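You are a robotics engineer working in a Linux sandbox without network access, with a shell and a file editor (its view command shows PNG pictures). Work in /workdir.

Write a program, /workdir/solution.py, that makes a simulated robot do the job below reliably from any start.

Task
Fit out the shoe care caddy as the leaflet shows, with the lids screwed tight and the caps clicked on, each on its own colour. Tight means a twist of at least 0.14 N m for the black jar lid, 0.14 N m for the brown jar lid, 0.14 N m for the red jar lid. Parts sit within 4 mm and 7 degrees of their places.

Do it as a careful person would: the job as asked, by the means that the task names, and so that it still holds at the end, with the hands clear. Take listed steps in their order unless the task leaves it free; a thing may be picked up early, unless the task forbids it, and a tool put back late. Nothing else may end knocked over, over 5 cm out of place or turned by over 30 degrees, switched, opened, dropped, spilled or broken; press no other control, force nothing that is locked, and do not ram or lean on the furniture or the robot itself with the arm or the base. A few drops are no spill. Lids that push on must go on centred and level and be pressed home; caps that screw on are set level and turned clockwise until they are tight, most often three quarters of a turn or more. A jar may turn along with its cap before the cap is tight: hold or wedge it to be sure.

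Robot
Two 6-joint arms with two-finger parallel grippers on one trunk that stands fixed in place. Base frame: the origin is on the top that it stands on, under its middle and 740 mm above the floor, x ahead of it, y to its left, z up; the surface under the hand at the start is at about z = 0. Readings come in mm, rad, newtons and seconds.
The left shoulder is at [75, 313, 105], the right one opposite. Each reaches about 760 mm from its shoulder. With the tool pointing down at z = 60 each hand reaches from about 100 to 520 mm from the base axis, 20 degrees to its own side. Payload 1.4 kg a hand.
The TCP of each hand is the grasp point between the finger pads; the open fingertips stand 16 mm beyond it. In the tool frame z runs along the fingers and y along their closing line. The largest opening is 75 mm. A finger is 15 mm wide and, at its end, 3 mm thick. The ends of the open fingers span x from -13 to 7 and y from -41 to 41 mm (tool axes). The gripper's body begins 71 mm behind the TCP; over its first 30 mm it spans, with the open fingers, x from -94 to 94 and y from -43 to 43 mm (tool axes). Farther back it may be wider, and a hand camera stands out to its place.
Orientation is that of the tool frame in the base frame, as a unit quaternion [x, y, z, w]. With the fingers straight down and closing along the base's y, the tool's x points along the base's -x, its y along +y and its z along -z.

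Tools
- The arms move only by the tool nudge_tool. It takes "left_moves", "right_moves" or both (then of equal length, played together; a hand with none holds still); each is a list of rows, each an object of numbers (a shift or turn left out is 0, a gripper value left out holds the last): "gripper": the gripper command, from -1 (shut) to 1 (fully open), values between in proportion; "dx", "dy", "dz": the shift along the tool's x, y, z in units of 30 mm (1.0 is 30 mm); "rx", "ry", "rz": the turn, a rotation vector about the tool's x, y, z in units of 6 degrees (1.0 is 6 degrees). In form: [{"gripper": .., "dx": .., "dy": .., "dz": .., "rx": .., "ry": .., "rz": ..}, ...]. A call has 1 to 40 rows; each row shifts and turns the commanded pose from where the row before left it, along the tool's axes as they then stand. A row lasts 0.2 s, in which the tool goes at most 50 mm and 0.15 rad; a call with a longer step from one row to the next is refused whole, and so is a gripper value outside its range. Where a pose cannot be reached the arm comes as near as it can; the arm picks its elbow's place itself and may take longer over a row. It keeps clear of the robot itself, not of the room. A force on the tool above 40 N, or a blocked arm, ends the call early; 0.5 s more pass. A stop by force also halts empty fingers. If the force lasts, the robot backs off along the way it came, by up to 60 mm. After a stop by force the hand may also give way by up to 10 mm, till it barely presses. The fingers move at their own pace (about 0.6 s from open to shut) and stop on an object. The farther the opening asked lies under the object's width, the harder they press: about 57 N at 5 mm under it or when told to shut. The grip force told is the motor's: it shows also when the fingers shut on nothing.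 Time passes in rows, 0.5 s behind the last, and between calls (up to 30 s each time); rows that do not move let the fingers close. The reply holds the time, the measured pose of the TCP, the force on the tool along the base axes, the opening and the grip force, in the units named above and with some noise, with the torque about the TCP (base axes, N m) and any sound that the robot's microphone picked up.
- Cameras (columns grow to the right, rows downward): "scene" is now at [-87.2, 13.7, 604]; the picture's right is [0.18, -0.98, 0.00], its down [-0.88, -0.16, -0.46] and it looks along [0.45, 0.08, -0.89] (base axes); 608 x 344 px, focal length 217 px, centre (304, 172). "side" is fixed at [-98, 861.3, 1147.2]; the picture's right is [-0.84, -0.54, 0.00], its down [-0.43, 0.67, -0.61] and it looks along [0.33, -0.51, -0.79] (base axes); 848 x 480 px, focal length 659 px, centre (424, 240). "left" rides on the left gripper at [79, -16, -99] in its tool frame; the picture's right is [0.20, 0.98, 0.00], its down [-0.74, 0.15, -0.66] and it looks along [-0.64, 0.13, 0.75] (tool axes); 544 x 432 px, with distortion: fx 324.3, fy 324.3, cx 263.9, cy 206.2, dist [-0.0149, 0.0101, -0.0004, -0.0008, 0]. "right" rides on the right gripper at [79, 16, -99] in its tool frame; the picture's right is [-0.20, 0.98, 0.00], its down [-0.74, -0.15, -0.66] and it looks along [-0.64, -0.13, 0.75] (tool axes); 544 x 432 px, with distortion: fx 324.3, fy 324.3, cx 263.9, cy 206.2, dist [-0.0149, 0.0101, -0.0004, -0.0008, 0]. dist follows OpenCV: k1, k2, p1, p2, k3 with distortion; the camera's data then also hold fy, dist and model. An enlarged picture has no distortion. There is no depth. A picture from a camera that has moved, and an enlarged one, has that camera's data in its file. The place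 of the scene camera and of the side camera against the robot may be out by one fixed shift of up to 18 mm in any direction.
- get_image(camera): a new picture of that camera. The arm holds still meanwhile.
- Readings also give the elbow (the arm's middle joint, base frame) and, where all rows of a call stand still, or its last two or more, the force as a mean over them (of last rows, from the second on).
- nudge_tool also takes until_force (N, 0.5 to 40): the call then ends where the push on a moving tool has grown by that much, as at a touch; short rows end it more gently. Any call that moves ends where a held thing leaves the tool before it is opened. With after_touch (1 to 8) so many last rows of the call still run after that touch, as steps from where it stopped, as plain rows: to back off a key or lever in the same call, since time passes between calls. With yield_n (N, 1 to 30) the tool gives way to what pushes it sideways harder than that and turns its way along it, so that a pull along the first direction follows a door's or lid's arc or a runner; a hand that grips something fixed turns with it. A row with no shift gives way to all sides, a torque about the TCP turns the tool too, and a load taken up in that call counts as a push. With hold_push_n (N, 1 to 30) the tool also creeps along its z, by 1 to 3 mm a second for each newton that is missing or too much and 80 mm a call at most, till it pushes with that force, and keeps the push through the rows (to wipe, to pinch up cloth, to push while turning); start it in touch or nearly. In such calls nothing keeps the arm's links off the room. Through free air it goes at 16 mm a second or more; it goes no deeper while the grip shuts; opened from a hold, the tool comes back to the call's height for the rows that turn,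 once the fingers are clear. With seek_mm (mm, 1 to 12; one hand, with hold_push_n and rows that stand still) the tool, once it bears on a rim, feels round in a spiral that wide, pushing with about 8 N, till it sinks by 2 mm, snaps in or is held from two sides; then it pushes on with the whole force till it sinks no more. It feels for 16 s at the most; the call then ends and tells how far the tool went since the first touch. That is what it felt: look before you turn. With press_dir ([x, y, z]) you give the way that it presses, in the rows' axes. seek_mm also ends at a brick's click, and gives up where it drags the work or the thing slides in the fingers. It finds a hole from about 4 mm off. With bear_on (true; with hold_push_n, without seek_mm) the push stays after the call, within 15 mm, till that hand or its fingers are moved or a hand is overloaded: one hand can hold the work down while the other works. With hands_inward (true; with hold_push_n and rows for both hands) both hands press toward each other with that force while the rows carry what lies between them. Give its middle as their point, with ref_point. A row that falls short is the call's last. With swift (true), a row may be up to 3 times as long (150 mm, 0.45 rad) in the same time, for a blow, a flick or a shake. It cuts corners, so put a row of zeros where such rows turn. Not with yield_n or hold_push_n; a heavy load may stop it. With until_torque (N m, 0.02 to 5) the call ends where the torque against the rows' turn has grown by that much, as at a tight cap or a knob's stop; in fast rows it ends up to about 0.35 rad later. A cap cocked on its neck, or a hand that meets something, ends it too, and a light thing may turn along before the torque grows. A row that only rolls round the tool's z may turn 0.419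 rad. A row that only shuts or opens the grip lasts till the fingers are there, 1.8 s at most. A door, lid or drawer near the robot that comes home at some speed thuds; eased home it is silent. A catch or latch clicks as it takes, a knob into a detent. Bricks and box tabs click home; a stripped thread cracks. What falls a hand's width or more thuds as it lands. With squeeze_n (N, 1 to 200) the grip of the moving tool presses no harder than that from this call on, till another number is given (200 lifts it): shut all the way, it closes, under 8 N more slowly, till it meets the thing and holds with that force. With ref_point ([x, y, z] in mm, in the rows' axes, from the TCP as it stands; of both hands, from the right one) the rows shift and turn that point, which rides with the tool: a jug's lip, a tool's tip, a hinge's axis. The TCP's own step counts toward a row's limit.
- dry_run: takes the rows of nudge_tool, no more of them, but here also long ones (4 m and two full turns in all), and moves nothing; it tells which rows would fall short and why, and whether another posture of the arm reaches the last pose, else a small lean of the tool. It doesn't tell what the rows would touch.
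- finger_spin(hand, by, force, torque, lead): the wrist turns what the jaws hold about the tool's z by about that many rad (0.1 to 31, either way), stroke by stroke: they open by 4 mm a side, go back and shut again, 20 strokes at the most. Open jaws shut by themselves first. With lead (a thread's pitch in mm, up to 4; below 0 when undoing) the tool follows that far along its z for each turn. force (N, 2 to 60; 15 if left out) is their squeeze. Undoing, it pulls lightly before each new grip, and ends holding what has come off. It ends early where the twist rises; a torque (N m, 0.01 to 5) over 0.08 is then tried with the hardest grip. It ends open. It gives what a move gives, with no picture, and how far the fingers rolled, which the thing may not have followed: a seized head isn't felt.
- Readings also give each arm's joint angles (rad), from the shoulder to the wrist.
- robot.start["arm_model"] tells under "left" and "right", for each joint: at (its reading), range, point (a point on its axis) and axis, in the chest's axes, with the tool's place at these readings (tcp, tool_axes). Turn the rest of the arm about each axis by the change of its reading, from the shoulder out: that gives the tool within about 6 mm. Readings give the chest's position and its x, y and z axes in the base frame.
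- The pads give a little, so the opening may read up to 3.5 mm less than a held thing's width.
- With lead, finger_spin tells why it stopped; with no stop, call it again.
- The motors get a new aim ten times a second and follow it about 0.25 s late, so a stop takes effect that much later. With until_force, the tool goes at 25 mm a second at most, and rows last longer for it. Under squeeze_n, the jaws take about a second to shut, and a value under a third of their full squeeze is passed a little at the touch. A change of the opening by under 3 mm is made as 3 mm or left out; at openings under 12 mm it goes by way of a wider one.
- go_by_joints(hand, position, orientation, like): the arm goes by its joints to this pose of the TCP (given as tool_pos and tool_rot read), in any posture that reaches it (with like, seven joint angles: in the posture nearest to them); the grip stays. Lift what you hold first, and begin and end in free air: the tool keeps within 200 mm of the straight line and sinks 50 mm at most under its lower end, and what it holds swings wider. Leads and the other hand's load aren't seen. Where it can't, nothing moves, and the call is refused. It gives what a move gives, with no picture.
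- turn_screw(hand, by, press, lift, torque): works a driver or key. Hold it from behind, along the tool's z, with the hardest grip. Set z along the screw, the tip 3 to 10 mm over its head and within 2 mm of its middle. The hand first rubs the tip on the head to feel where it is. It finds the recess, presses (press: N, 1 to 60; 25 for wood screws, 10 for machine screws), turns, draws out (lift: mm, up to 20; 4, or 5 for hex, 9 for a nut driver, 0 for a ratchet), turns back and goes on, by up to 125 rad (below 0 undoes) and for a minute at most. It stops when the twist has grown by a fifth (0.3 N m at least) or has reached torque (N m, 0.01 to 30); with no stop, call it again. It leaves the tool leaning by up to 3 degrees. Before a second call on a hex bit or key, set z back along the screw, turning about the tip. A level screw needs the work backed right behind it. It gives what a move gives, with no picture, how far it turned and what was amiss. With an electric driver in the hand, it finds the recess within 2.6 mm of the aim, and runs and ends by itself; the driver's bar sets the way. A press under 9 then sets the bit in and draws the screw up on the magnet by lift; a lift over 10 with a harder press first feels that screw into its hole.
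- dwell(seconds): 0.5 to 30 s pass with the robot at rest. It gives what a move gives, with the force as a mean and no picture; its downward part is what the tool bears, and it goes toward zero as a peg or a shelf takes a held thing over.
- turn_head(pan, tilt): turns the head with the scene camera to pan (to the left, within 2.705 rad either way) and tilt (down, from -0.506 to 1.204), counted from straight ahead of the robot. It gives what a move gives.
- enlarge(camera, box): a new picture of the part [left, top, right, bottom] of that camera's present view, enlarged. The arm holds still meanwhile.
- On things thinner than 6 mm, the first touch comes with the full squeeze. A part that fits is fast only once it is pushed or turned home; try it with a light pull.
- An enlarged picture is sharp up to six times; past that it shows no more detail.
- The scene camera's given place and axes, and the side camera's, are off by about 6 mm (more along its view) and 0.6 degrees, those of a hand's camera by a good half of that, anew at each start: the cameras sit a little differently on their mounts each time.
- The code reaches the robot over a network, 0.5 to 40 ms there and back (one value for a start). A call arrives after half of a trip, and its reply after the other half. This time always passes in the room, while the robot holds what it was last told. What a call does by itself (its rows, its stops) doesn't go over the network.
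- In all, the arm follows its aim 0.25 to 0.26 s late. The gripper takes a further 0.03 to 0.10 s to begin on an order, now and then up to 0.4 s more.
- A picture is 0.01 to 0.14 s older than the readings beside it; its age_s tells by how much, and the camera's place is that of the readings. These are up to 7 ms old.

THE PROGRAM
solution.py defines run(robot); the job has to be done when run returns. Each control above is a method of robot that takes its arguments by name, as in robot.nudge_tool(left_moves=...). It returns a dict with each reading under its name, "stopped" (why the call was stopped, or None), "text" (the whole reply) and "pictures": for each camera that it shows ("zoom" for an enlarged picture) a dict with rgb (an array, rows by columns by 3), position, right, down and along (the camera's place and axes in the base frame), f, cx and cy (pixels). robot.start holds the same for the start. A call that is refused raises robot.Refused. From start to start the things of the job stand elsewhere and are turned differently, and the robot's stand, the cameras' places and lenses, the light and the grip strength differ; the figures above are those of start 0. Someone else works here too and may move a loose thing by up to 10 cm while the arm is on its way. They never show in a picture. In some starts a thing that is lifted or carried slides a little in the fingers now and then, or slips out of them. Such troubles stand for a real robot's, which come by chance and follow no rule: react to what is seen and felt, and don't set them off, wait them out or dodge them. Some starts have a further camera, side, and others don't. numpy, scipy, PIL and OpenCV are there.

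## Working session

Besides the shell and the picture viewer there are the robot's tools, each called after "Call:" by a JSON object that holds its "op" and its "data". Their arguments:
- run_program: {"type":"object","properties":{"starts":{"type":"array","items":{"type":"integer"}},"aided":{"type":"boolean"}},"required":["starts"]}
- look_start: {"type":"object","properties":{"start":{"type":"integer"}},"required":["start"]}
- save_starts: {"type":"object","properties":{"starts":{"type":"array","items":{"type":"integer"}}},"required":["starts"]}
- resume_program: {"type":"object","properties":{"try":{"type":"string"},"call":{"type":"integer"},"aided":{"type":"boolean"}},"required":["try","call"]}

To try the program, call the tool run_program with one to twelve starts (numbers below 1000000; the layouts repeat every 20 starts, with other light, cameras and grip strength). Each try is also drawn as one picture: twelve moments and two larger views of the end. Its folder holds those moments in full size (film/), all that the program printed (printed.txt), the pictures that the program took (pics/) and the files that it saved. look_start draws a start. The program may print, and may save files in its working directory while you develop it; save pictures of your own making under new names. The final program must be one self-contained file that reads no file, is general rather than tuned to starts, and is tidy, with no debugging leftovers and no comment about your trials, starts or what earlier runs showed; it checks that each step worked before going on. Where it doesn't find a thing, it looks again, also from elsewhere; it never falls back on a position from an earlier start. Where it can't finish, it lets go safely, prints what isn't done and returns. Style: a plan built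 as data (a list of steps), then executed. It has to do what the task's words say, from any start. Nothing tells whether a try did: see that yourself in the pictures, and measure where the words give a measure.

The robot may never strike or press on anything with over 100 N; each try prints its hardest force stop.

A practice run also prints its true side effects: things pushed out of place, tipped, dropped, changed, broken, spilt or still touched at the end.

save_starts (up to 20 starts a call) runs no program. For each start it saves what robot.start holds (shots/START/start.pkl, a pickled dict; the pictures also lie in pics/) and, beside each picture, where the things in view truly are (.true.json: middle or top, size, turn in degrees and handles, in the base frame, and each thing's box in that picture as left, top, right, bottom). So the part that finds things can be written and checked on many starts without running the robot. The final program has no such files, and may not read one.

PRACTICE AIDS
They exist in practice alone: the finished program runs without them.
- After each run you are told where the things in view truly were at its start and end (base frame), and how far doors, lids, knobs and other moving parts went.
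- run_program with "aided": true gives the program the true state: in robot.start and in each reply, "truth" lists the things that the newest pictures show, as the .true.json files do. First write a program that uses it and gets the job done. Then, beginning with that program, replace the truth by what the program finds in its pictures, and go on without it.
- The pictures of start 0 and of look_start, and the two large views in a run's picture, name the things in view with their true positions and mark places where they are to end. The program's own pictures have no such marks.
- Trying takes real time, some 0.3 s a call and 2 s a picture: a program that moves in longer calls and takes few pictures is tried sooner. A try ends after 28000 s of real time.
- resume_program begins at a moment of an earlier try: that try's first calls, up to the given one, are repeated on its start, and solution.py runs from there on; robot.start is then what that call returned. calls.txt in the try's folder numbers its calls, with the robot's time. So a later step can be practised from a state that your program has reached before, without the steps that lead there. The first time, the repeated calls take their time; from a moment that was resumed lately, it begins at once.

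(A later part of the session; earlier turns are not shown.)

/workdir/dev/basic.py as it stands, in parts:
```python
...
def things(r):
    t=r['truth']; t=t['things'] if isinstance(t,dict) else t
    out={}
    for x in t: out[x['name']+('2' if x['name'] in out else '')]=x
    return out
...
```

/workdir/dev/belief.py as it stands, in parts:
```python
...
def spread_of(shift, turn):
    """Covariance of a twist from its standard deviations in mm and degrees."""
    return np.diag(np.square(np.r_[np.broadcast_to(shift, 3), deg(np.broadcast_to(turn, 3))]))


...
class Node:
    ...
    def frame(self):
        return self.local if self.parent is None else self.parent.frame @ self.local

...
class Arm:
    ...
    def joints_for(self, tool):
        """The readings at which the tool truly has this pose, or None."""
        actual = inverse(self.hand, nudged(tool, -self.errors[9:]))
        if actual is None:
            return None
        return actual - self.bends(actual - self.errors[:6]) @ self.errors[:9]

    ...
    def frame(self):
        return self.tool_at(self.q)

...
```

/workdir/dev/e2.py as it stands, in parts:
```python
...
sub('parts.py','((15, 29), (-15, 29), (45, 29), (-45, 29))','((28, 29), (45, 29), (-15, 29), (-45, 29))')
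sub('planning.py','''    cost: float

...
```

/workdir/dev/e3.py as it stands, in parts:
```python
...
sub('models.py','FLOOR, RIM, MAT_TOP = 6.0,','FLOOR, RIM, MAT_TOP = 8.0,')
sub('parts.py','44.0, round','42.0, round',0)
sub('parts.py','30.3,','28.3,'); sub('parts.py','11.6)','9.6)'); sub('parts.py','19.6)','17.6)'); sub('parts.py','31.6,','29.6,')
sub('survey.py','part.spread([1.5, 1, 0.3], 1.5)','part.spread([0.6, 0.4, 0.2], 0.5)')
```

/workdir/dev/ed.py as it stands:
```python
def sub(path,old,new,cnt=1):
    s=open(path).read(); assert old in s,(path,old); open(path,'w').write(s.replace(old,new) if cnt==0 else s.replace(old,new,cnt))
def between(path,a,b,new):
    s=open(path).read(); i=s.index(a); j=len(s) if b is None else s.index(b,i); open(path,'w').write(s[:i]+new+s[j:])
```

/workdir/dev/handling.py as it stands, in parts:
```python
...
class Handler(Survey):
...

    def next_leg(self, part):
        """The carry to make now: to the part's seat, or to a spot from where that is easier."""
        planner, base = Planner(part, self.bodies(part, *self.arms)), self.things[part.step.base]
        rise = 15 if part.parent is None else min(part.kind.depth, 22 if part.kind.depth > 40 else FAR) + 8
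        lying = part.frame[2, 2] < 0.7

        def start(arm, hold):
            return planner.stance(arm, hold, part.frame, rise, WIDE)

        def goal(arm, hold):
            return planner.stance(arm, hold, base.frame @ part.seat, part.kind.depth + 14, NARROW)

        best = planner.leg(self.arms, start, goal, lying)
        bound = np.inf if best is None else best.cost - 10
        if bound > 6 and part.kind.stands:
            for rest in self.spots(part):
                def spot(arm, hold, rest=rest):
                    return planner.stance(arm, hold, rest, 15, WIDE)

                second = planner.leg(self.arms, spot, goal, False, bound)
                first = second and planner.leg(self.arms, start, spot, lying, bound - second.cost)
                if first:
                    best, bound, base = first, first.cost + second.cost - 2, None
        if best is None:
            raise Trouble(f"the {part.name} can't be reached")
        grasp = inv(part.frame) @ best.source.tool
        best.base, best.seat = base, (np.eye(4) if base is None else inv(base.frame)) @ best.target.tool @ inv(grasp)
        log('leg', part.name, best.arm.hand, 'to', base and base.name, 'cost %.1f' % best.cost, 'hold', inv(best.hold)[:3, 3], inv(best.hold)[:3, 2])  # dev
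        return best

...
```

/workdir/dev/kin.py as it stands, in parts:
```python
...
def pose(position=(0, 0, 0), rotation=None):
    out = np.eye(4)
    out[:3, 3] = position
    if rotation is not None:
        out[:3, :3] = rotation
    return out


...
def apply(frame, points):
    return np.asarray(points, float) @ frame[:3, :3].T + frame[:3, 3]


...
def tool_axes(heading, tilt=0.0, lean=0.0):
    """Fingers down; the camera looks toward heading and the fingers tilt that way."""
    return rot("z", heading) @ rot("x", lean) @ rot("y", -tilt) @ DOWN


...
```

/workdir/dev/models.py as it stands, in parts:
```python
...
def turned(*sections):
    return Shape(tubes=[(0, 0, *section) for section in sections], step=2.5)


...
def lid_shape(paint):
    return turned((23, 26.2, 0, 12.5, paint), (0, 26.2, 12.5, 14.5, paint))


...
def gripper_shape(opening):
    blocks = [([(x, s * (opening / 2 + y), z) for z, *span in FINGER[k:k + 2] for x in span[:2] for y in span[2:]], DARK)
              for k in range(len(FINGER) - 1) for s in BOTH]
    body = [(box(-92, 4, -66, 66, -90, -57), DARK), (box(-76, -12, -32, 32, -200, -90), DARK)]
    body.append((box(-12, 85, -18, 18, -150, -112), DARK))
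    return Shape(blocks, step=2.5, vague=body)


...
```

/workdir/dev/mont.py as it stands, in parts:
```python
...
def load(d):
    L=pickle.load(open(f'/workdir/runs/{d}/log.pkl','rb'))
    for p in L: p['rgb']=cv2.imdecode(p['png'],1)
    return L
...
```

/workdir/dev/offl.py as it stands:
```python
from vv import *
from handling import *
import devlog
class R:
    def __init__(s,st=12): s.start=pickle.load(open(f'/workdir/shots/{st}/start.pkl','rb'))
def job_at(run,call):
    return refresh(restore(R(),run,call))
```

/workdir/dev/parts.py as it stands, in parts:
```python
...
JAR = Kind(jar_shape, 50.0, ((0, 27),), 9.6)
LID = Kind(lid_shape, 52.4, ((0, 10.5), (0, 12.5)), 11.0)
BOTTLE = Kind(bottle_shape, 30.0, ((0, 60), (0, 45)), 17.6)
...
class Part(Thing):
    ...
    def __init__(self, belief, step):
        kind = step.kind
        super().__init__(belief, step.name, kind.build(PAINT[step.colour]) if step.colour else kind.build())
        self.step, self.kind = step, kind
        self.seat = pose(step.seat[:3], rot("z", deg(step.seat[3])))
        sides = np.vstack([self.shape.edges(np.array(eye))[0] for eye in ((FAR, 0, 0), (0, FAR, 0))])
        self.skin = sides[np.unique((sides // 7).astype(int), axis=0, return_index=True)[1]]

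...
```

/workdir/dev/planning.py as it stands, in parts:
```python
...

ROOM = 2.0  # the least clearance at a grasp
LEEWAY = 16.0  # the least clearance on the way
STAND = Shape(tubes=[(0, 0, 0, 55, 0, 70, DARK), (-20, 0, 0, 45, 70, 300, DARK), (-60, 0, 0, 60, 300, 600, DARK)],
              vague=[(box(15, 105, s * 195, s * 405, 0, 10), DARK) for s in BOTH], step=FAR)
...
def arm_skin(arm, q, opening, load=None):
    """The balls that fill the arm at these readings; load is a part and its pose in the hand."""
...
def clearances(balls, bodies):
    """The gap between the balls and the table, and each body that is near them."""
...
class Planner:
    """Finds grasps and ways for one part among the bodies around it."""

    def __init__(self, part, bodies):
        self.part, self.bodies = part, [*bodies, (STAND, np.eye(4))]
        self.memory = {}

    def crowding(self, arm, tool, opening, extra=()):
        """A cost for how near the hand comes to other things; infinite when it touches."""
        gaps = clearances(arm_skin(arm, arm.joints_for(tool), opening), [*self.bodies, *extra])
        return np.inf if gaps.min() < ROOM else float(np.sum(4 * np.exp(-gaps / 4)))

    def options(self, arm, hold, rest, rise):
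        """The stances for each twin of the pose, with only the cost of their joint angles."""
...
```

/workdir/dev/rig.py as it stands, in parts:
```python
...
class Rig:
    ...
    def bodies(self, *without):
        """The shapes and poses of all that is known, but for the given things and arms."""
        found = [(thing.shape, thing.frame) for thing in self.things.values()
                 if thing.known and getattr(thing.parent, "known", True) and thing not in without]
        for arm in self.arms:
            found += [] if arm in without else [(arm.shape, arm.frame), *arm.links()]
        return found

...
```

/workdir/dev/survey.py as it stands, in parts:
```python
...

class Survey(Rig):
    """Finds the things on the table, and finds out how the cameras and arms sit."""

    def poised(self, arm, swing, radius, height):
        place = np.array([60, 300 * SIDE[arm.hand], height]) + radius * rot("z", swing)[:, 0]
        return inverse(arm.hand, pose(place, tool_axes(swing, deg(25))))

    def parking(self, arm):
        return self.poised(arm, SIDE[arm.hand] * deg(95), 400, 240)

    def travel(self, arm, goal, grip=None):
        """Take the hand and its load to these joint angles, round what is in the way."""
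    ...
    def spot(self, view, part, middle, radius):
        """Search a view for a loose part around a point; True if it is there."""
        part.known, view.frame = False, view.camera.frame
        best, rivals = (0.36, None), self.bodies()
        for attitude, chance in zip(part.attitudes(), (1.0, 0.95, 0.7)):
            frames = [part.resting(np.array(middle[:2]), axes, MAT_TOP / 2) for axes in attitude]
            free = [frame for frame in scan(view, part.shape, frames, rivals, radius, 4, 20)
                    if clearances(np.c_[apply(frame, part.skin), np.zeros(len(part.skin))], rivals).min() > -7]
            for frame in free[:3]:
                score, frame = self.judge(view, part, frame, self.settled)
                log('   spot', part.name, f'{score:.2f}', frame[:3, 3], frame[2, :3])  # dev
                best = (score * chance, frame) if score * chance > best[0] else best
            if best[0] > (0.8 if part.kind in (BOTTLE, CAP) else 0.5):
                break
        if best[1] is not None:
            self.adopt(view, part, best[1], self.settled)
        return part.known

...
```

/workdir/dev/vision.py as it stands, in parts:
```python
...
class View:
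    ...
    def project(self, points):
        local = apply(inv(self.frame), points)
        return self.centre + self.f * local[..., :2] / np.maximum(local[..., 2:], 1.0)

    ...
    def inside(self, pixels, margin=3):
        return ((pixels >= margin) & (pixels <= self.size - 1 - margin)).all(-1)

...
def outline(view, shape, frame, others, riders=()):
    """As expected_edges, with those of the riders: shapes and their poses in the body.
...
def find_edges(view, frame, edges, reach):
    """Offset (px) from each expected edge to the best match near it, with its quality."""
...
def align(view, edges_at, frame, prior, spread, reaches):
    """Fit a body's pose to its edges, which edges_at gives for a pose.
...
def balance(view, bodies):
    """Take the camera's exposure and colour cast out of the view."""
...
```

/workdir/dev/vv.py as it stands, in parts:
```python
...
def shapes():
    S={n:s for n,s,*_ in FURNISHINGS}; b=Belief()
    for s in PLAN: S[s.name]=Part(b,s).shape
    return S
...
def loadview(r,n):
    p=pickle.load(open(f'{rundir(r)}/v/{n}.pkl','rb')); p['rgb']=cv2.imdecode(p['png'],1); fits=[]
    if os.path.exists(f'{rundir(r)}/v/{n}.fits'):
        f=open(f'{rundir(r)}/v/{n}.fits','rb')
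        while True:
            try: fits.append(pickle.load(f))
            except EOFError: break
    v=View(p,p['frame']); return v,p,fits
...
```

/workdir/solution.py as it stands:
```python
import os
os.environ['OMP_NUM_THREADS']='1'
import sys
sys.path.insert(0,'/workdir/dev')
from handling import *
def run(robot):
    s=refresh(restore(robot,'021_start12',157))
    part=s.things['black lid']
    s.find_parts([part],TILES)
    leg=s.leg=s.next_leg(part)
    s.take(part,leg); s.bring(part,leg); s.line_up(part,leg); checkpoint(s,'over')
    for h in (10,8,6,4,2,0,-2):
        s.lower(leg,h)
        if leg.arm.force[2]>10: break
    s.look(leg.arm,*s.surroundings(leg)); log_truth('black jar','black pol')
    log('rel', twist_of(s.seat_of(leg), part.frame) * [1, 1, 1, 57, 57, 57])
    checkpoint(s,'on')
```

View /workdir/pics/m.png

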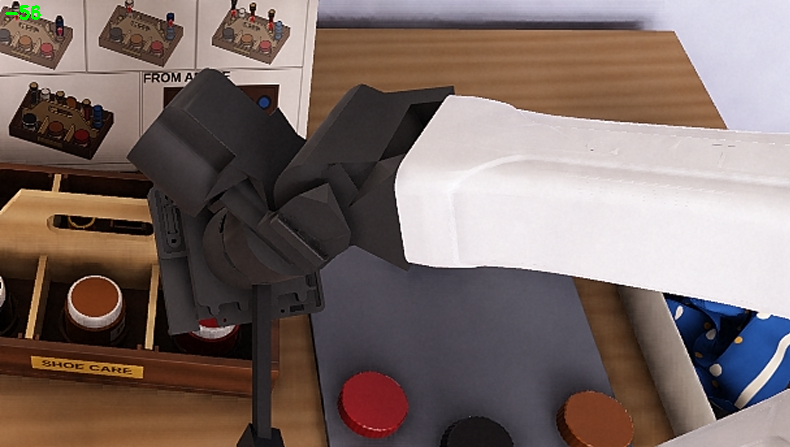

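```bash
cd /workdir/dev; cat > x.py <<'EOF'
from ed import *
between('survey.py','TILES = ','\n\n\nclass Survey','''TILES = [(x, y) for y in (-280, 50, 380) for x in (390, 215)]  # enlarged head views that cover the table''')
sub('survey.py','''                    if clearances(np.c_[apply(frame, part.skin), np.zeros(len(part.skin))], rivals).min() > -7]''','''                    if view.inside(view.project(apply(frame, part.skin))).all()
                    and clearances(np.c_[apply(frame, part.skin), np.zeros(len(part.skin))], rivals).min() > -7]''')
EOF
python x.py; sed -i 's/s.find_parts(\[part\],TILES)/s.park(s.arms[1]); s.find_parts([part],TILES)/' ../solution.py
```

```text
(no output)
```

Call:
{"op": "resume_program", "data": {"try": "runs/021_start12", "call": 157, "aided": true}}

```text
start 12: the program crashed; ended at 352 s after 3 calls; force stops 0; side effects: none; picture: runs/023_start12/film.png
truly, at the start (base frame, mm): shoe care caddy middle [330.0, 9.0, 25.0], turned -96.0 degrees; slotted divider middle [337.0, 333.0, 29.0], turned -90.0 degrees; slotted divider middle [282.0, 333.0, 29.0], turned -90.0 degrees; handle panel middle [392.0, 333.0, 66.0], turned -90.0 degrees; black dauber middle [215.0, 368.0, 64.0], turned -90.0 degrees; brown dauber middle [215.0, 298.0, 64.0], turned -90.0 degrees; red dauber middle [215.0, 438.0, 64.0], turned -90.0 degrees; shoe horn middle [215.0, 233.0, 64.0], turned -90.0 degrees; black polish jar middle [293.0, -210.0, 31.0], turned -90.0 degrees; brown polish jar middle [293.0, -293.0, 31.0], turned -90.0 degrees; red polish jar middle [280.0, -363.0, 31.0], turned 16.0 degrees; white cleaner bottle middle [378.0, -323.0, 55.0], turned -90.0 degrees; blue gloss bottle middle [374.0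, -394.0, 55.0], turned 24.0 degrees; black jar lid middle [170.0, -284.0, 15.0], turned -80.0 degrees; brown jar lid middle [193.0, -382.0, 16.0], turned -156.0 degrees; red jar lid middle [210.0, -210.0, 16.0], turned -90.0 degrees
truly, at the end (base frame, mm): shoe care caddy middle [331.0, 9.0, 25.0], turned -96.0 degrees; slotted divider middle [336.0, 56.0, 29.0], turned 174.0 degrees; slotted divider middle [326.0, -38.0, 29.0], turned 174.0 degrees; handle panel middle [331.0, 9.0, 66.0], turned 84.0 degrees; black dauber middle [215.0, 368.0, 64.0], turned -90.0 degrees; brown dauber middle [215.0, 298.0, 64.0], turned -90.0 degrees; red dauber middle [215.0, 438.0, 64.0], turned -90.0 degrees; shoe horn middle [215.0, 233.0, 64.0], turned -90.0 degrees; black polish jar middle [295.0, 109.0, 31.0], turned -161.0 degrees; brown polish jar middle [286.0, 13.0, 31.0], turned 10.0 degrees; red polish jar middle [277.0, -81.0, 31.0], turned 76.0 degrees; white cleaner bottle middle [378.0, -323.0, 55.0], turned -90.0 degrees; blue gloss bottle middle [374.0, -394.0, 55.0], turned 24.0 degrees; black jar lid middle [170.0, -284.0, 15.0], turned -80.0 degrees; brown jar lid middle [193.0, -382.0, 16.0], turned -156.0 degrees; red jar lid middle [210.0, -210.0, 16.0], turned -90.0 degrees
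Traceback (most recent call last):
  File "solution.py", line 10, in run
    leg=s.leg=s.next_leg(part)
              ~~~~~~~~~~^^^^^^
  File "/workdir/dev/handling.py", line 82, in next_leg
    raise Trouble(f"the {part.name} can't be reached")
rig.Trouble: the black lid can't be reached
```

```bash
cd /workdir/dev; W=400 ./lg 023 ^leg | grep -v ^view
```

```text
(no output)
```

```bash
cd /workdir/dev; W=200 ./lg 023 | grep -v ^view | tail -8;  python vv.py 023 "[57]" 1 3 "(200,100,450,270)"
```

```text
 fit v56 black lid: share 0.35 n 116 blur 3.4 d [0.57 0.77 -0.] [-0. -0. 0.] chi 0.2
 spot black lid 0.14 [478.57 -60.77 14.5] [-0. 0. -1.]
 fit v56 black lid: share 0.37 n 145 blur 3.4 d [4.02 -4.94 -0.04] [0. 0.01 -0.02] chi 1.3
 spot black lid 0.15 [506.02 -75.06 14.54] [0. -0. -1.]
 fit v57 black lid: share 0.86 n 125 blur 5.4 d [0.14 2.39 -0.05] [-0.84 -8.58 -0.01] chi 1.2
 fit v57 black lid: share 0.89 n 131 blur 5.4 d [1.15 -0.21 -0.48] [0.22 -9.17 0.] chi 1.2
 spot black lid 0.65 [164.35 -281.83 7.32] [0.3 -0.01 0.95]
 fit v57 black lid: share 0.91 n 134 blur 5.3 d [-0.16 0.03 -0.94] [0.07 -0.37 -0.] chi 0.9
```

View /workdir/pics/m.png

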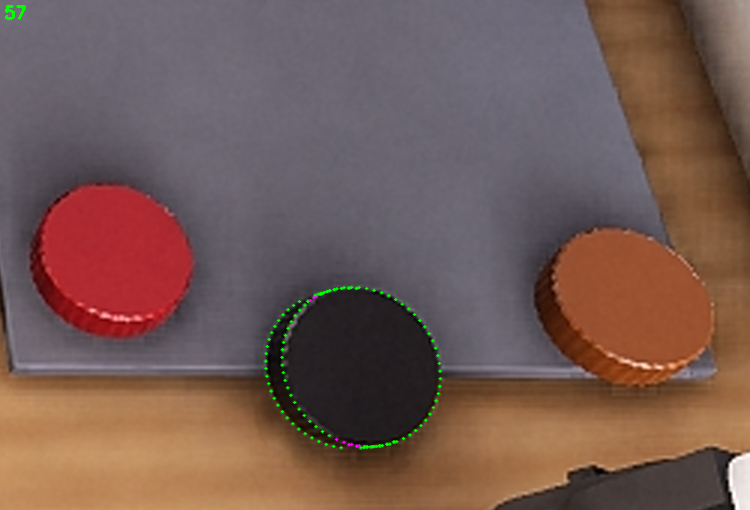

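```bash
cd /workdir/dev; cat > x.py <<'EOF'
from offl import *
s=job_at('021',157)
v,p,fits=loadview('023',57); v.camera=s.head; v.number=0; balance(v,s.bodies())
part=s.things['black lid']; s.spot(v,part,(170,-284),40); print(part.frame)
planner=Planner(part,s.bodies(part,*s.arms))
names=[n for n,t in s.things.items() if t.known and t is not part]+['stand']
for arm in s.arms:
 for tilt in (-40,-30,-20,-10,0,15,30,45):
  hold=inv(pose([0,0,12.5],tool_axes(0,deg(tilt)))@pose(-PAD)); print('\n',arm.hand,tilt,end=': '); out=[]
  for st in planner.options(arm,hold,part.frame,15):
    if st.cost<np.inf:
        B=arm_skin(arm,arm.joints_for(st.tool),64); g=[(round(clearances(B,[b]).min(),1),n) for b,n in zip(planner.bodies,names)]
        out.append((min(g),round(np.degrees(np.arctan2(st.rest[1,0],st.rest[0,0]))),round(st.cost,1)))
  print(sorted(out)[::-1][:4],end='')
EOF
OMP_NUM_THREADS=1 python x.py | sed 's/np.float64//g'
```

```text
[[   0.96    0.     -0.29  163.63]
 [   0.      1.      0.03 -281.64]
 [   0.29   -0.03    0.96    8.48]
 [   0.      0.      0.      1.  ]]

 left -40: [(((0.1), 'red lid'), 41, (2.1)), (((-18.2), 'black dauber'), 159, (1.8))]
 left -30: [(((-5.0), 'stand'), 159, (4.9))]
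 left -20: []
 left -10: []
 left 0: []
 left 15: []
 left 30: [(((3.5), 'black dauber'), -41, (3.0)), (((2.2), 'black dauber'), -52, (1.2)), (((1.3), 'black dauber'), -119, (2.7)), (((1.2), 'black dauber'), -61, (0.7))]
 left 45: [(((2.5), 'black dauber'), -139, (1.6)), (((1.4), 'black dauber'), -129, (0.5)), (((0.5), 'black dauber'), -119, (0.2)), (((-0.2), 'black dauber'), -81, (0.1))]
 right -40: []
 right -30: []
 right -20: []
 right -10: []
 right 0: []
 right 15: []
 right 30: []
 right 45: []
```

```bash
cd /workdir/dev; cat > x.py <<'EOF'
from ed import *
sub('parts.py','((0, 10.5), (0, 12.5))','((0, 10.5), (0, 12.5), (0, 15))')
sub('planning.py','ROOM = 2.0  # the least clearance at a grasp\n','')
sub('planning.py','''    def __init__(self, part, bodies):
        self.part, self.bodies = part, [*bodies, (STAND, np.eye(4))]
        self.memory = {}''','''    def __init__(self, part, bodies, room=2.0):
        self.part, self.bodies, self.memory = part, [*bodies, (STAND, np.eye(4))], {}
        self.room = room  # the least clearance at a grasp''')
sub('planning.py','gaps.min() < ROOM','gaps.min() < self.room')
sub('handling.py','def next_leg(self, part):','def next_leg(self, part, room=2.0):')
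sub('handling.py','planner, base = Planner(part, self.bodies(part, *self.arms)), self','planner, base = Planner(part, self.bodies(part, *self.arms), room), self')
sub('handling.py','''        if best is None:
''','''        if best is None and room > 0:
            return self.next_leg(part, -1.0)
        if best is None:
''')
EOF
python x.py
```

```text
(no output)
```

Call:
{"op": "resume_program", "data": {"try": "runs/021_start12", "call": 157, "aided": true}}

```text
start 12: the program ran to its end; ended at 401 s after 27 calls; force stops 0; side effects: jar black lid is still touched; picture: runs/024_start12/film.png
truly, at the start (base frame, mm): shoe care caddy middle [330.0, 9.0, 25.0], turned -96.0 degrees; slotted divider middle [337.0, 333.0, 29.0], turned -90.0 degrees; slotted divider middle [282.0, 333.0, 29.0], turned -90.0 degrees; handle panel middle [392.0, 333.0, 66.0], turned -90.0 degrees; black dauber middle [215.0, 368.0, 64.0], turned -90.0 degrees; brown dauber middle [215.0, 298.0, 64.0], turned -90.0 degrees; red dauber middle [215.0, 438.0, 64.0], turned -90.0 degrees; shoe horn middle [215.0, 233.0, 64.0], turned -90.0 degrees; black polish jar middle [293.0, -210.0, 31.0], turned -90.0 degrees; brown polish jar middle [293.0, -293.0, 31.0], turned -90.0 degrees; red polish jar middle [280.0, -363.0, 31.0], turned 16.0 degrees; white cleaner bottle middle [378.0, -323.0, 55.0], turned -90.0 degrees; blue gloss bottle middle [374.0, -394.0, 55.0], turned 24.0 degrees; black jar lid middle [170.0, -284.0, 15.0], turned -80.0 degrees; brown jar lid middle [193.0, -382.0, 16.0], turned -156.0 degrees; red jar lid middle [210.0, -210.0, 16.0], turned -90.0 degrees
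truly, at the end (base frame, mm): shoe care caddy middle [331.0, 9.0, 25.0], turned -96.0 degrees; slotted divider middle [336.0, 56.0, 29.0], turned 174.0 degrees; slotted divider middle [326.0, -38.0, 29.0], turned 174.0 degrees; handle panel middle [331.0, 9.0, 66.0], turned 84.0 degrees; black dauber middle [215.0, 368.0, 64.0], turned -90.0 degrees; brown dauber middle [215.0, 298.0, 64.0], turned -90.0 degrees; red dauber middle [215.0, 438.0, 64.0], turned -90.0 degrees; shoe horn middle [215.0, 233.0, 64.0], turned -90.0 degrees; black polish jar middle [297.0, 109.0, 31.0], turned -160.0 degrees; brown polish jar middle [286.0, 13.0, 31.0], turned 10.0 degrees; red polish jar middle [277.0, -81.0, 31.0], turned 76.0 degrees; white cleaner bottle middle [378.0, -323.0, 55.0], turned -90.0 degrees; blue gloss bottle middle [374.0, -394.0, 55.0], turned 24.0 degrees; black jar lid middle [297.0, 109.0, 54.0], turned 31.0 degrees; brown jar lid middle [193.0, -382.0, 16.0], turned -156.0 degrees; red jar lid middle [210.0, -210.0, 16.0], turned -90.0 degrees
```

```bash
cd /workdir/dev; W=400 ./lg 024 ^leg | grep -v ^view
```

```text
leg black lid left to black jar cost 9.2 hold [-6.67 0. 19.84] [0.64 0. -0.77]
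#161 t=366.2 l n=40 g=64.4 tool=[544.42 119.1 270.21] F=[3.4 -1. 2.2] M=[-0.01 0.03 0.02] w=64.5 ff=0.1 
#162 t=371.9 l n=25 g=64.4 tool=[167.66 -255.62 63.08] F=[-1.2 1. 0.3] M=[0. -0.01 0.01] w=64.5 ff=0.2 
 fit v58 mat: share 0.38 n 34 blur 3.4 d [-2.24 -0.26 1.49] [-0.13 0.07 -0.12] chi 1.7
 fit v58 mat: share 0.41 n 34 blur 11.4 d [-3.36 0.01 0.14] [-0.01 0.01 -0.46] chi 0.6
 fit v58 black lid: share 0.88 n 112 blur 3.9 d [-0.59 -2.78 6.44] [-1.24 1.14 0.13] chi 3.9
#164 t=373.3 l n=2 tool=[168.76 -255.12 63.57] F=[1. -4.2 0.9] M=[0.03 0. -0.01] w=64.5 ff=0.0 
#165 t=375.6 l n=8 tool=[160.98 -276.42 31.55] F=[-0.7 3. -1.5] M=[0. -0.01 0.] w=64.5 ff=0.0 
 fit v59 mat: share 0.76 n 25 blur 1.8 d [-1.31 0.81 0.49] [0.28 0.14 0.15] chi 2.0
 fit v59 black lid: share 0.65 n 112 blur 1.7 d [-2.9 -0.56 0.53] [0.15 -0.14 0.06] chi 5.0
 fit v59 black lid: share 0.69 n 108 blur 11.6 d [-3.12 -0.87 0.33] [0.08 0.05 0.03] chi 1.0
#167 t=376.8 l n=1 tool=[161.81 -274.36 29.4] F=[0. -4.8 0.5] M=[0.03 -0.03 0.01] w=64.5 ff=0.1 
#168 t=378.3 l n=1 g=0.0 tool=[162.12 -274.93 31.59] F=[-0.1 2. -0.4] M=[0. 0.02 0.] w=50.4 ff=56.9 
#169 t=379.9 l n=5 tool=[161.64 -276.07 48.62] F=[-0.9 3.7 -0.1] M=[-0.02 -0.01 -0.04] w=50.4 ff=57.4 
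 fit v60 black lid: share 0.69 n 91 blur 2.7 d [-0.7 -0.7 2.96] [0.29 -0.69 0.01] chi 3.3
 fit v60 black lid: share 0.71 n 100 blur 8.7 d [2.32 2.34 4.02] [0.9 -0.77 0.04] chi 1.7
#171 t=387.3 l n=31 tool=[286.67 112.57 126.18] F=[0.8 0.3 0.3] M=[0.01 0.03 0.03] w=50.4 ff=56.8 
 fit v61 caddy: share 0.76 n 635 blur 3.7 d [-1.18 -1.41 1.17] [-0.23 -0.37 0.66] chi 2.6
 fit v61 black lid: share 0.62 n 71 blur 1.3 d [0.05 0.03 0.14] [-0.08 0.03 0.] chi 0.3
 fit v61 black lid: share 0.67 n 72 blur 7.1 d [-2.63 -2.68 -0.91] [0.8 1.01 0.02] chi 1.5
 fit v61 black jar: share 0.95 n 126 blur 0.6 d [-0.31 -0.18 0.07] [0.15 0.16 0.01] chi 1.0
#173 t=390.8 l n=6 tool=[284.03 115.71 81.2] F=[0.6 -0.2 0.8] M=[-0.03 0. -0.01] w=50.4 ff=56.0 
 fit v62 caddy: share 0.74 n 586 blur 1.3 d [0.24 1.14 0.26] [0.01 -0.18 0.25] chi 1.8
 fit v62 black lid: share 0.56 n 91 blur 0.5 d [-0.22 -0.14 -0.07] [0.21 0.16 -0.] chi 0.8
 fit v62 black lid: share 0.62 n 94 blur 8.5 d [-1.17 -2.09 -0.48] [0.18 0.64 0.38] chi 2.0
 fit v62 black jar: share 0.77 n 114 blur 0.6 d [0.07 -0.14 -0.17] [0.01 -0.12 0.02] chi 1.2
 fit v63 caddy: share 0.82 n 1184 blur 1.0 d [0.59 0.65 -0.2] [-0.1 0.03 -0.33] chi 2.4
 fit v63 black jar: share 0.58 n 26 blur 0.4 d [-0.28 -0.46 0.11] [0.02 -0. 0.08] chi 1.5
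 fit v63 black jar: share 0.72 n 25 blur 4.1 d [-0.7 -0.17 -0.12] [0.23 -0.02 0.] chi 0.4
rel [0.61 -0.21 19.83 0.15 -0.08 -0.17] sd [0.37 0.52 0.27]
#176 t=394.5 l n=3 tool=[283.86 115.68 75.21] F=[0.1 -0.2 0.2] M=[-0.01 0.04 -0.01] w=50.4 ff=57.3 
=== checkpoint 176 over
#177 t=395.7 l n=3 tool=[283.84 115.21 71.55] F=[0.5 1.2 0.3] M=[0.01 0.01 0.] w=50.4 ff=56.4 
lower 10 [0.45 -0.2 10.13 -0.22 -0.07 0.31]
#178 t=396.6 l n=2 tool=[284.32 114.82 69.55] F=[-0.3 -0.6 1.7] M=[0.02 0. 0.02] w=50.4 ff=57.1 
lower 8 [-0.12 -0.52 8.15 -0.19 0.05 0.27]
#179 t=397.6 l n=2 tool=[283.82 114.74 67.65] F=[0. -0.7 0.6] M=[0. 0.01 -0.02] w=50.4 ff=57.1 
lower 6 [-0.06 -0.04 6.25 -0.13 0.15 0.24]
#180 t=398.5 l n=2 tool=[284.2 115.06 65.97] F=[1. -1.4 -0.5] M=[0.03 0.02 0.] w=50.4 ff=56.7 
lower 4 [0.09 -0.56 4.59 -0.19 0.24 0.36]
#181 t=399.5 l n=2 tool=[284.68 114.77 64.9] F=[-0.8 0.2 4.1] M=[0.12 0.1 0.01] w=50.4 ff=56.5 
lower 2 [-0.39 -1. 3.56 -0.43 0.34 0.27]
#182 t=400.4 l n=2 tool=[285.07 114.68 64.42] F=[-2.2 0.9 8.4] M=[0.26 0.11 0.] w=50.4 ff=57.0 
lower 0 [-0.65 -1.4 3.12 -0.66 0.43 0.18]
#183 t=401.4 l n=2 tool=[285.66 114.69 63.86] F=[-5.4 -0.2 12.8] M=[0.4 0.17 0.06] w=50.4 ff=57.4 
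lower -2 [-0.86 -2.05 2.6 -0.97 0.4 0.02]
 fit v64 caddy: share 0.75 n 465 blur 1.2 d [-0.67 0.08 -0.78] [-0.17 -0.01 0.05] chi 1.5
 fit v64 black lid: share 0.52 n 88 blur 0.4 d [0.14 0.18 -0.] [-0.09 -0.2 -0.01] chi 1.1
 fit v64 black lid: share 0.66 n 92 blur 8.5 d [3.63 4.27 1.36] [1.33 -0.76 0.07] chi 1.8
 fit v64 black jar: share 0.83 n 36 blur 0.6 d [0.04 -0.15 0.35] [-0.1 0.09 -0.02] chi 2.1
 truth [{'name': 'black polish jar', 'centre': [297.0, 109.0, 31.0], 'yaw': -160.0, 'tilt': 1, 'foot_top_z': [8.0, 55.0]}, {'name': 'black jar lid', 'centre': [297.0, 109.0, 54.0], 'yaw': 31.0, 'tilt': 1, 'foot_top_z': [46.0, 62.0]}]
rel [2.29 2.41 4.1 0.16 -0.22 0.09]
=== checkpoint 184 on
```

```bash
cd /workdir/dev; python vv.py 024 "[58,59,60,61,62,64]" 3 2.2 "(130,50,410,290)"
```

```text
(no output)
```

View /workdir/pics/m.png

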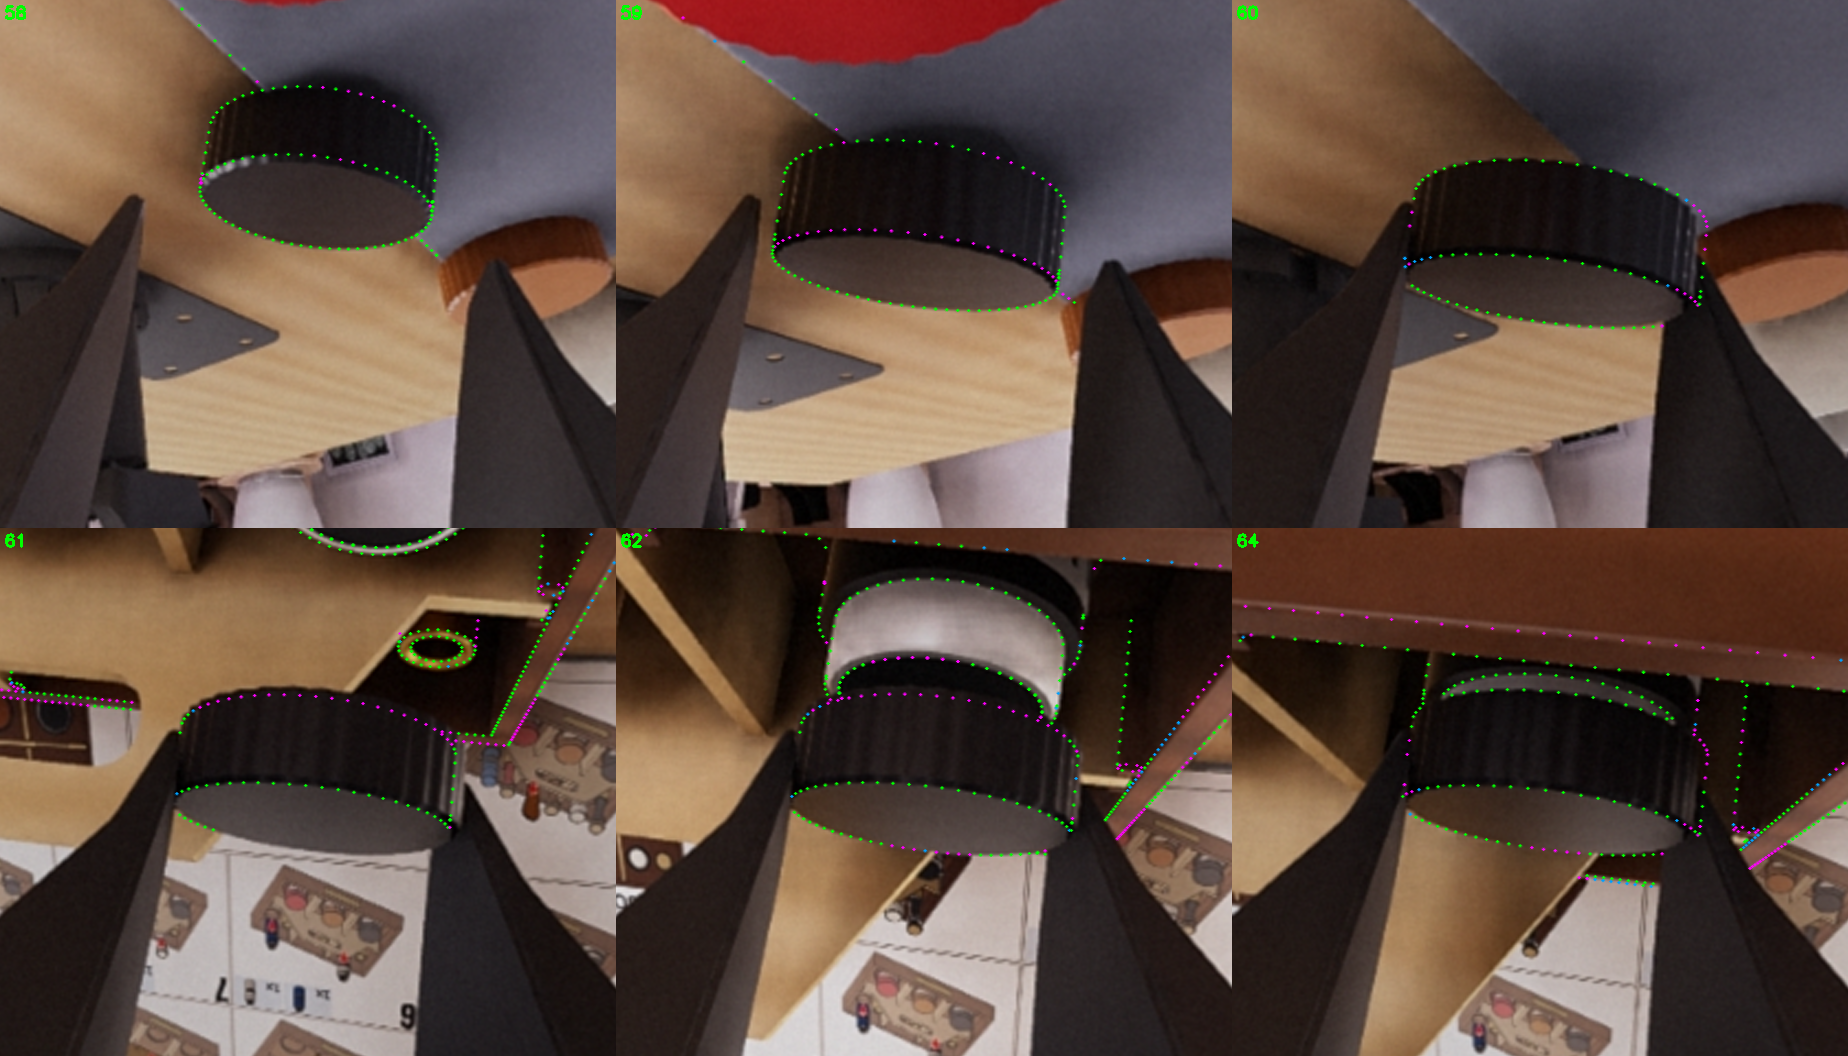

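```bash
cd /workdir/dev; python - <<'EOF'
import json,glob
t=json.load(open(glob.glob('/workdir/shots/12/pics/*scene*.true.json')[0] if glob.glob('/workdir/shots/12/pics/*scene*.true.json') else glob.glob('/workdir/shots/12/**/*.true.json',recursive=True)[0]))
T=t['things'] if isinstance(t,dict) else t
for x in T: print(x['name'],{k:v for k,v in x.items() if k not in('name','box','centre','middle')})
EOF
python vv.py 024 "[-59,-61]" 2 6 "(190,100,350,210)"
```

```text
shoe care caddy {'size': [300.0, 190.0, 50.0], 'yaw': -96.0, 'tilt': 0, 'foot_top_z': [0.0, 50.0]}
slotted divider {'size': [172.0, 6.0, 42.0], 'yaw': -90.0, 'tilt': 0, 'foot_top_z': [8.0, 50.0]}
slotted divider {'size': [172.0, 6.0, 42.0], 'yaw': -90.0, 'tilt': 0, 'foot_top_z': [8.0, 50.0]}
handle panel {'size': [282.0, 6.0, 116.0], 'yaw': -90.0, 'tilt': 0, 'foot_top_z': [8.0, 124.0]}
black dauber {'size': [27.0, 27.0, 112.0], 'yaw': -90.0, 'tilt': 0, 'foot_top_z': [8.0, 120.0]}
brown dauber {'size': [27.0, 27.0, 112.0], 'yaw': -90.0, 'tilt': 0, 'foot_top_z': [8.0, 120.0]}
red dauber {'size': [27.0, 27.0, 112.0], 'yaw': -90.0, 'tilt': 0, 'foot_top_z': [8.0, 120.0]}
shoe horn {'size': [36.0, 4.0, 112.0], 'yaw': -90.0, 'tilt': 0, 'foot_top_z': [8.0, 120.0]}
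black polish jar {'size': [50.0, 50.0, 46.0], 'yaw': -90.0, 'tilt': 0, 'foot_top_z': [8.0, 54.0]}
brown polish jar {'size': [50.0, 50.0, 46.0], 'yaw': -90.0, 'tilt': 0, 'foot_top_z': [8.0, 54.0]}
red polish jar {'size': [50.0, 50.0, 46.0], 'yaw': 16.0, 'tilt': 0, 'foot_top_z': [8.0, 54.0]}
white cleaner bottle {'size': [30.0, 30.0, 94.0], 'yaw': -90.0, 'tilt': 0, 'foot_top_z': [8.0, 102.0]}
blue gloss bottle {'size': [30.0, 30.0, 94.0], 'yaw': 24.0, 'tilt': 0, 'foot_top_z': [8.0, 102.0]}
black jar lid {'size': [52.0, 52.0, 15.0], 'yaw': -80.0, 'tilt': 18, 'foot_top_z': [-1.0, 32.0]}
brown jar lid {'size': [52.0, 52.0, 15.0], 'yaw': -156.0, 'tilt': 0, 'foot_top_z': [8.0, 23.0]}
red jar lid {'size': [52.0, 52.0, 15.0], 'yaw': -90.0, 'tilt': 0, 'foot_top_z': [8.0, 23.0]}
```

View /workdir/pics/m.png

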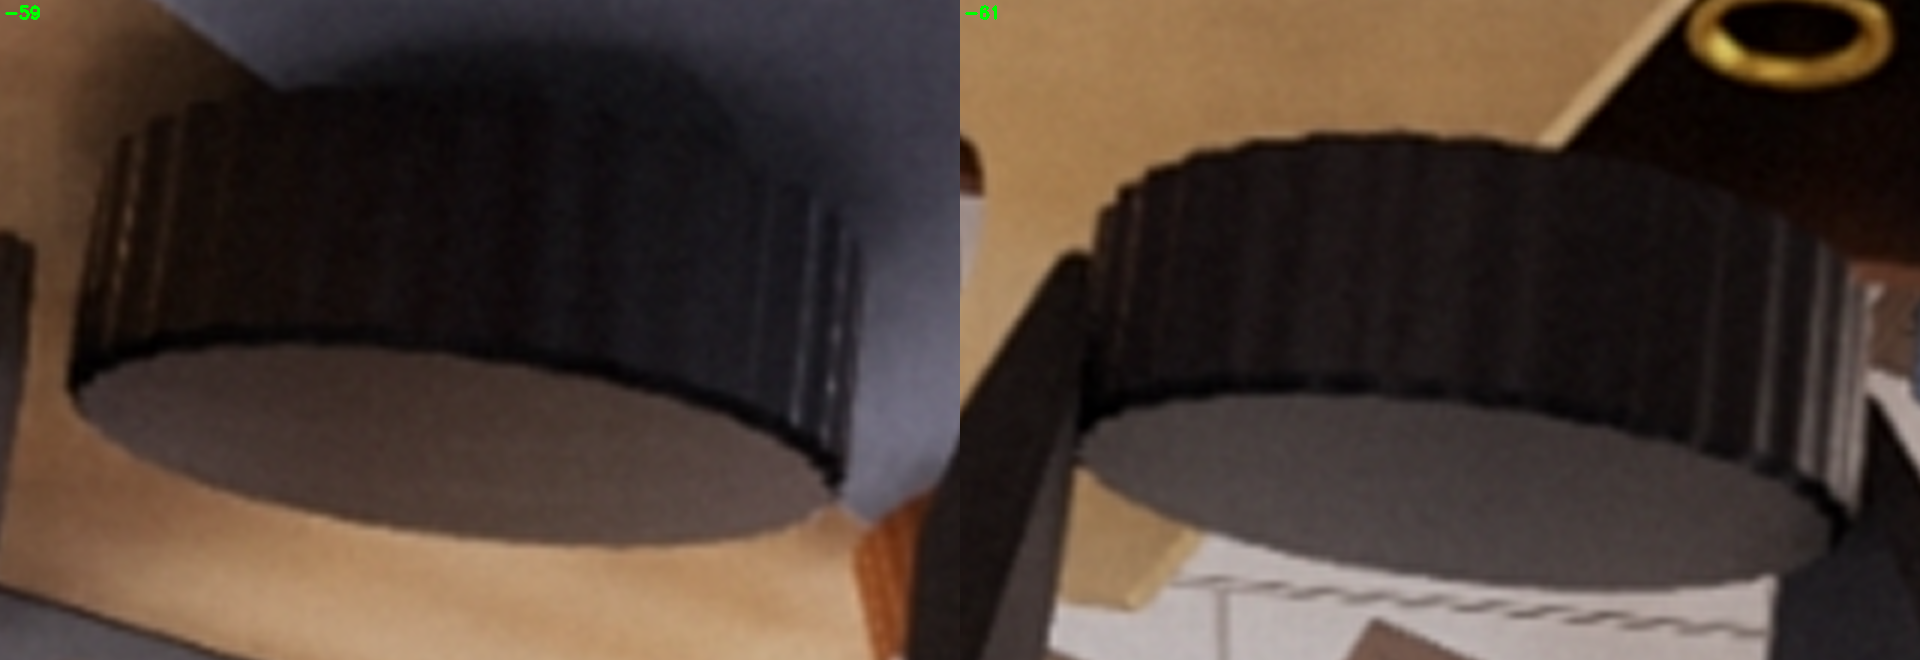

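```bash
cd /workdir/dev; cat > dims.py <<'EOF'
from vv import *
def cases(run,ns,name):
    out=[]; S=shapes()
    for n in ns:
        v,p,fits=loadview(run,n)
        B={k:(S[k],f) for k,f in p['things'].items()}
        for h,(f,o,_) in p['arms'].items(): B[h]=(gripper_shape(round(o)),f)
        balance(v,list(B.values()))
        fr=B.pop(name)[1]; ff=[f for f in fits if f[0]==name and f[3]]
        if ff: fr=v.frame@max(ff,key=lambda f:f[2])[1]
        out.append([v,fr,list(B.values())])
    return out
def score(shape,C,update=False,sig=(3,[2,2,0.01])):
    sc=[]; sh=[]
    for c in C:
        v,fr,others=c; e=lambda f: outline(v,shape,f,others)
        fit=align(v,e,fr,fr,spread_of(*sig),(5,3,2,2)); E=e(fit.frame)
        found,q,_=find_edges(v,fit.frame,E,3)
        sc.append(np.mean((q>0)*np.exp(-0.5*(found/0.6)**2))); sh.append(fit.share)
        if update: c[1]=fit.frame
    return np.mean(sc),np.round(sh,2)
def descend(build,x,C,steps=(0.4,0.2,0.1)):
    x=np.array(x,float); best=score(build(*x),C,True)
    print(x,best)
    for st in steps:
        for rep in range(2):
            for i in range(len(x)):
                for s in (st,-st):
                    y=x.copy(); y[i]+=s; r=score(build(*y),C)
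                    if r[0]>best[0]+0.002: x,best=y,r; break
            best=score(build(*x),C,True)
    print(x,best); return x
EOF
cat > x.py <<'EOF'
from dims import *
C=cases('024',[58,59,60,61,62,64],'black lid')
P=PAINT['black']
print(score(lid_shape(P),C))
descend(lambda r,h,H: turned((23,26,0,h,(P[1],P[1])),(0,r,h,H,P)),[25.2,14.3,15],C)
C=cases('021',[35,36,37,38,39,41],'black jar'); C2=cases('021',[42,43,44,45,46,48],'brown jar');C3=cases('021',[49,50,51,52,53,55],'red jar')
for CC,c in ((C,'black'),(C2,'brown'),(C3,'red')):
  P=PAINT[c]
  descend(lambda s,ri,ro,h,f: turned((0,22,0,f,ANY),(0,25,f,8,P),(0,25,8,28,ANY),(0,25,28,s,(P[1],P[1])),(ri,ro,s,h,PAINT['white']),(0,ri,s,h,P)),[33.5,19.3,21.9,46,1.2],CC,(0.4,0.2))
EOF
time OMP_NUM_THREADS=1 python x.py
```

```text
(np.float64(0.5844547541180604), array([0.86, 0.68, 0.72, 0.63, 0.62, 0.69]))
[25.2 14.3 15. ] (np.float64(0.7198454974594898), array([0.71, 0.89, 0.91, 0.82, 0.75, 0.74]))
[25.  14.3 15. ] (np.float64(0.7353871515710182), array([0.71, 0.91, 0.96, 0.86, 0.71, 0.73]))
[33.5 19.3 21.9 46.   1.2] (np.float64(0.6840482614577791), array([0.85, 0.78, 0.76, 0.81, 0.75, 0.82]))
[33.5 19.3 22.3 46.   0.8] (np.float64(0.7130885907061217), array([0.92, 0.78, 0.78, 0.81, 0.75, 0.88]))
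[33.5 19.3 21.9 46.   1.2] (np.float64(0.6578884784643425), array([0.92, 0.76, 0.73, 0.72, 0.4 , 0.92]))
[33.1 19.3 21.9 46.   1.4] (np.float64(0.672054709421701), array([0.92, 0.76, 0.74, 0.72, 0.43, 0.92]))
[33.5 19.3 21.9 46.   1.2] (np.float64(0.7173328828973468), array([0.92, 0.85, 0.8 , 0.79, 0.83, 0.84]))
[33.1 19.3 22.3 45.8  0.4] (np.float64(0.7749016818343714), array([0.96, 0.87, 0.86, 0.83, 0.79, 0.91]))
real	0m56.827s
user	0m54.435s
sys	0m2.469s
```

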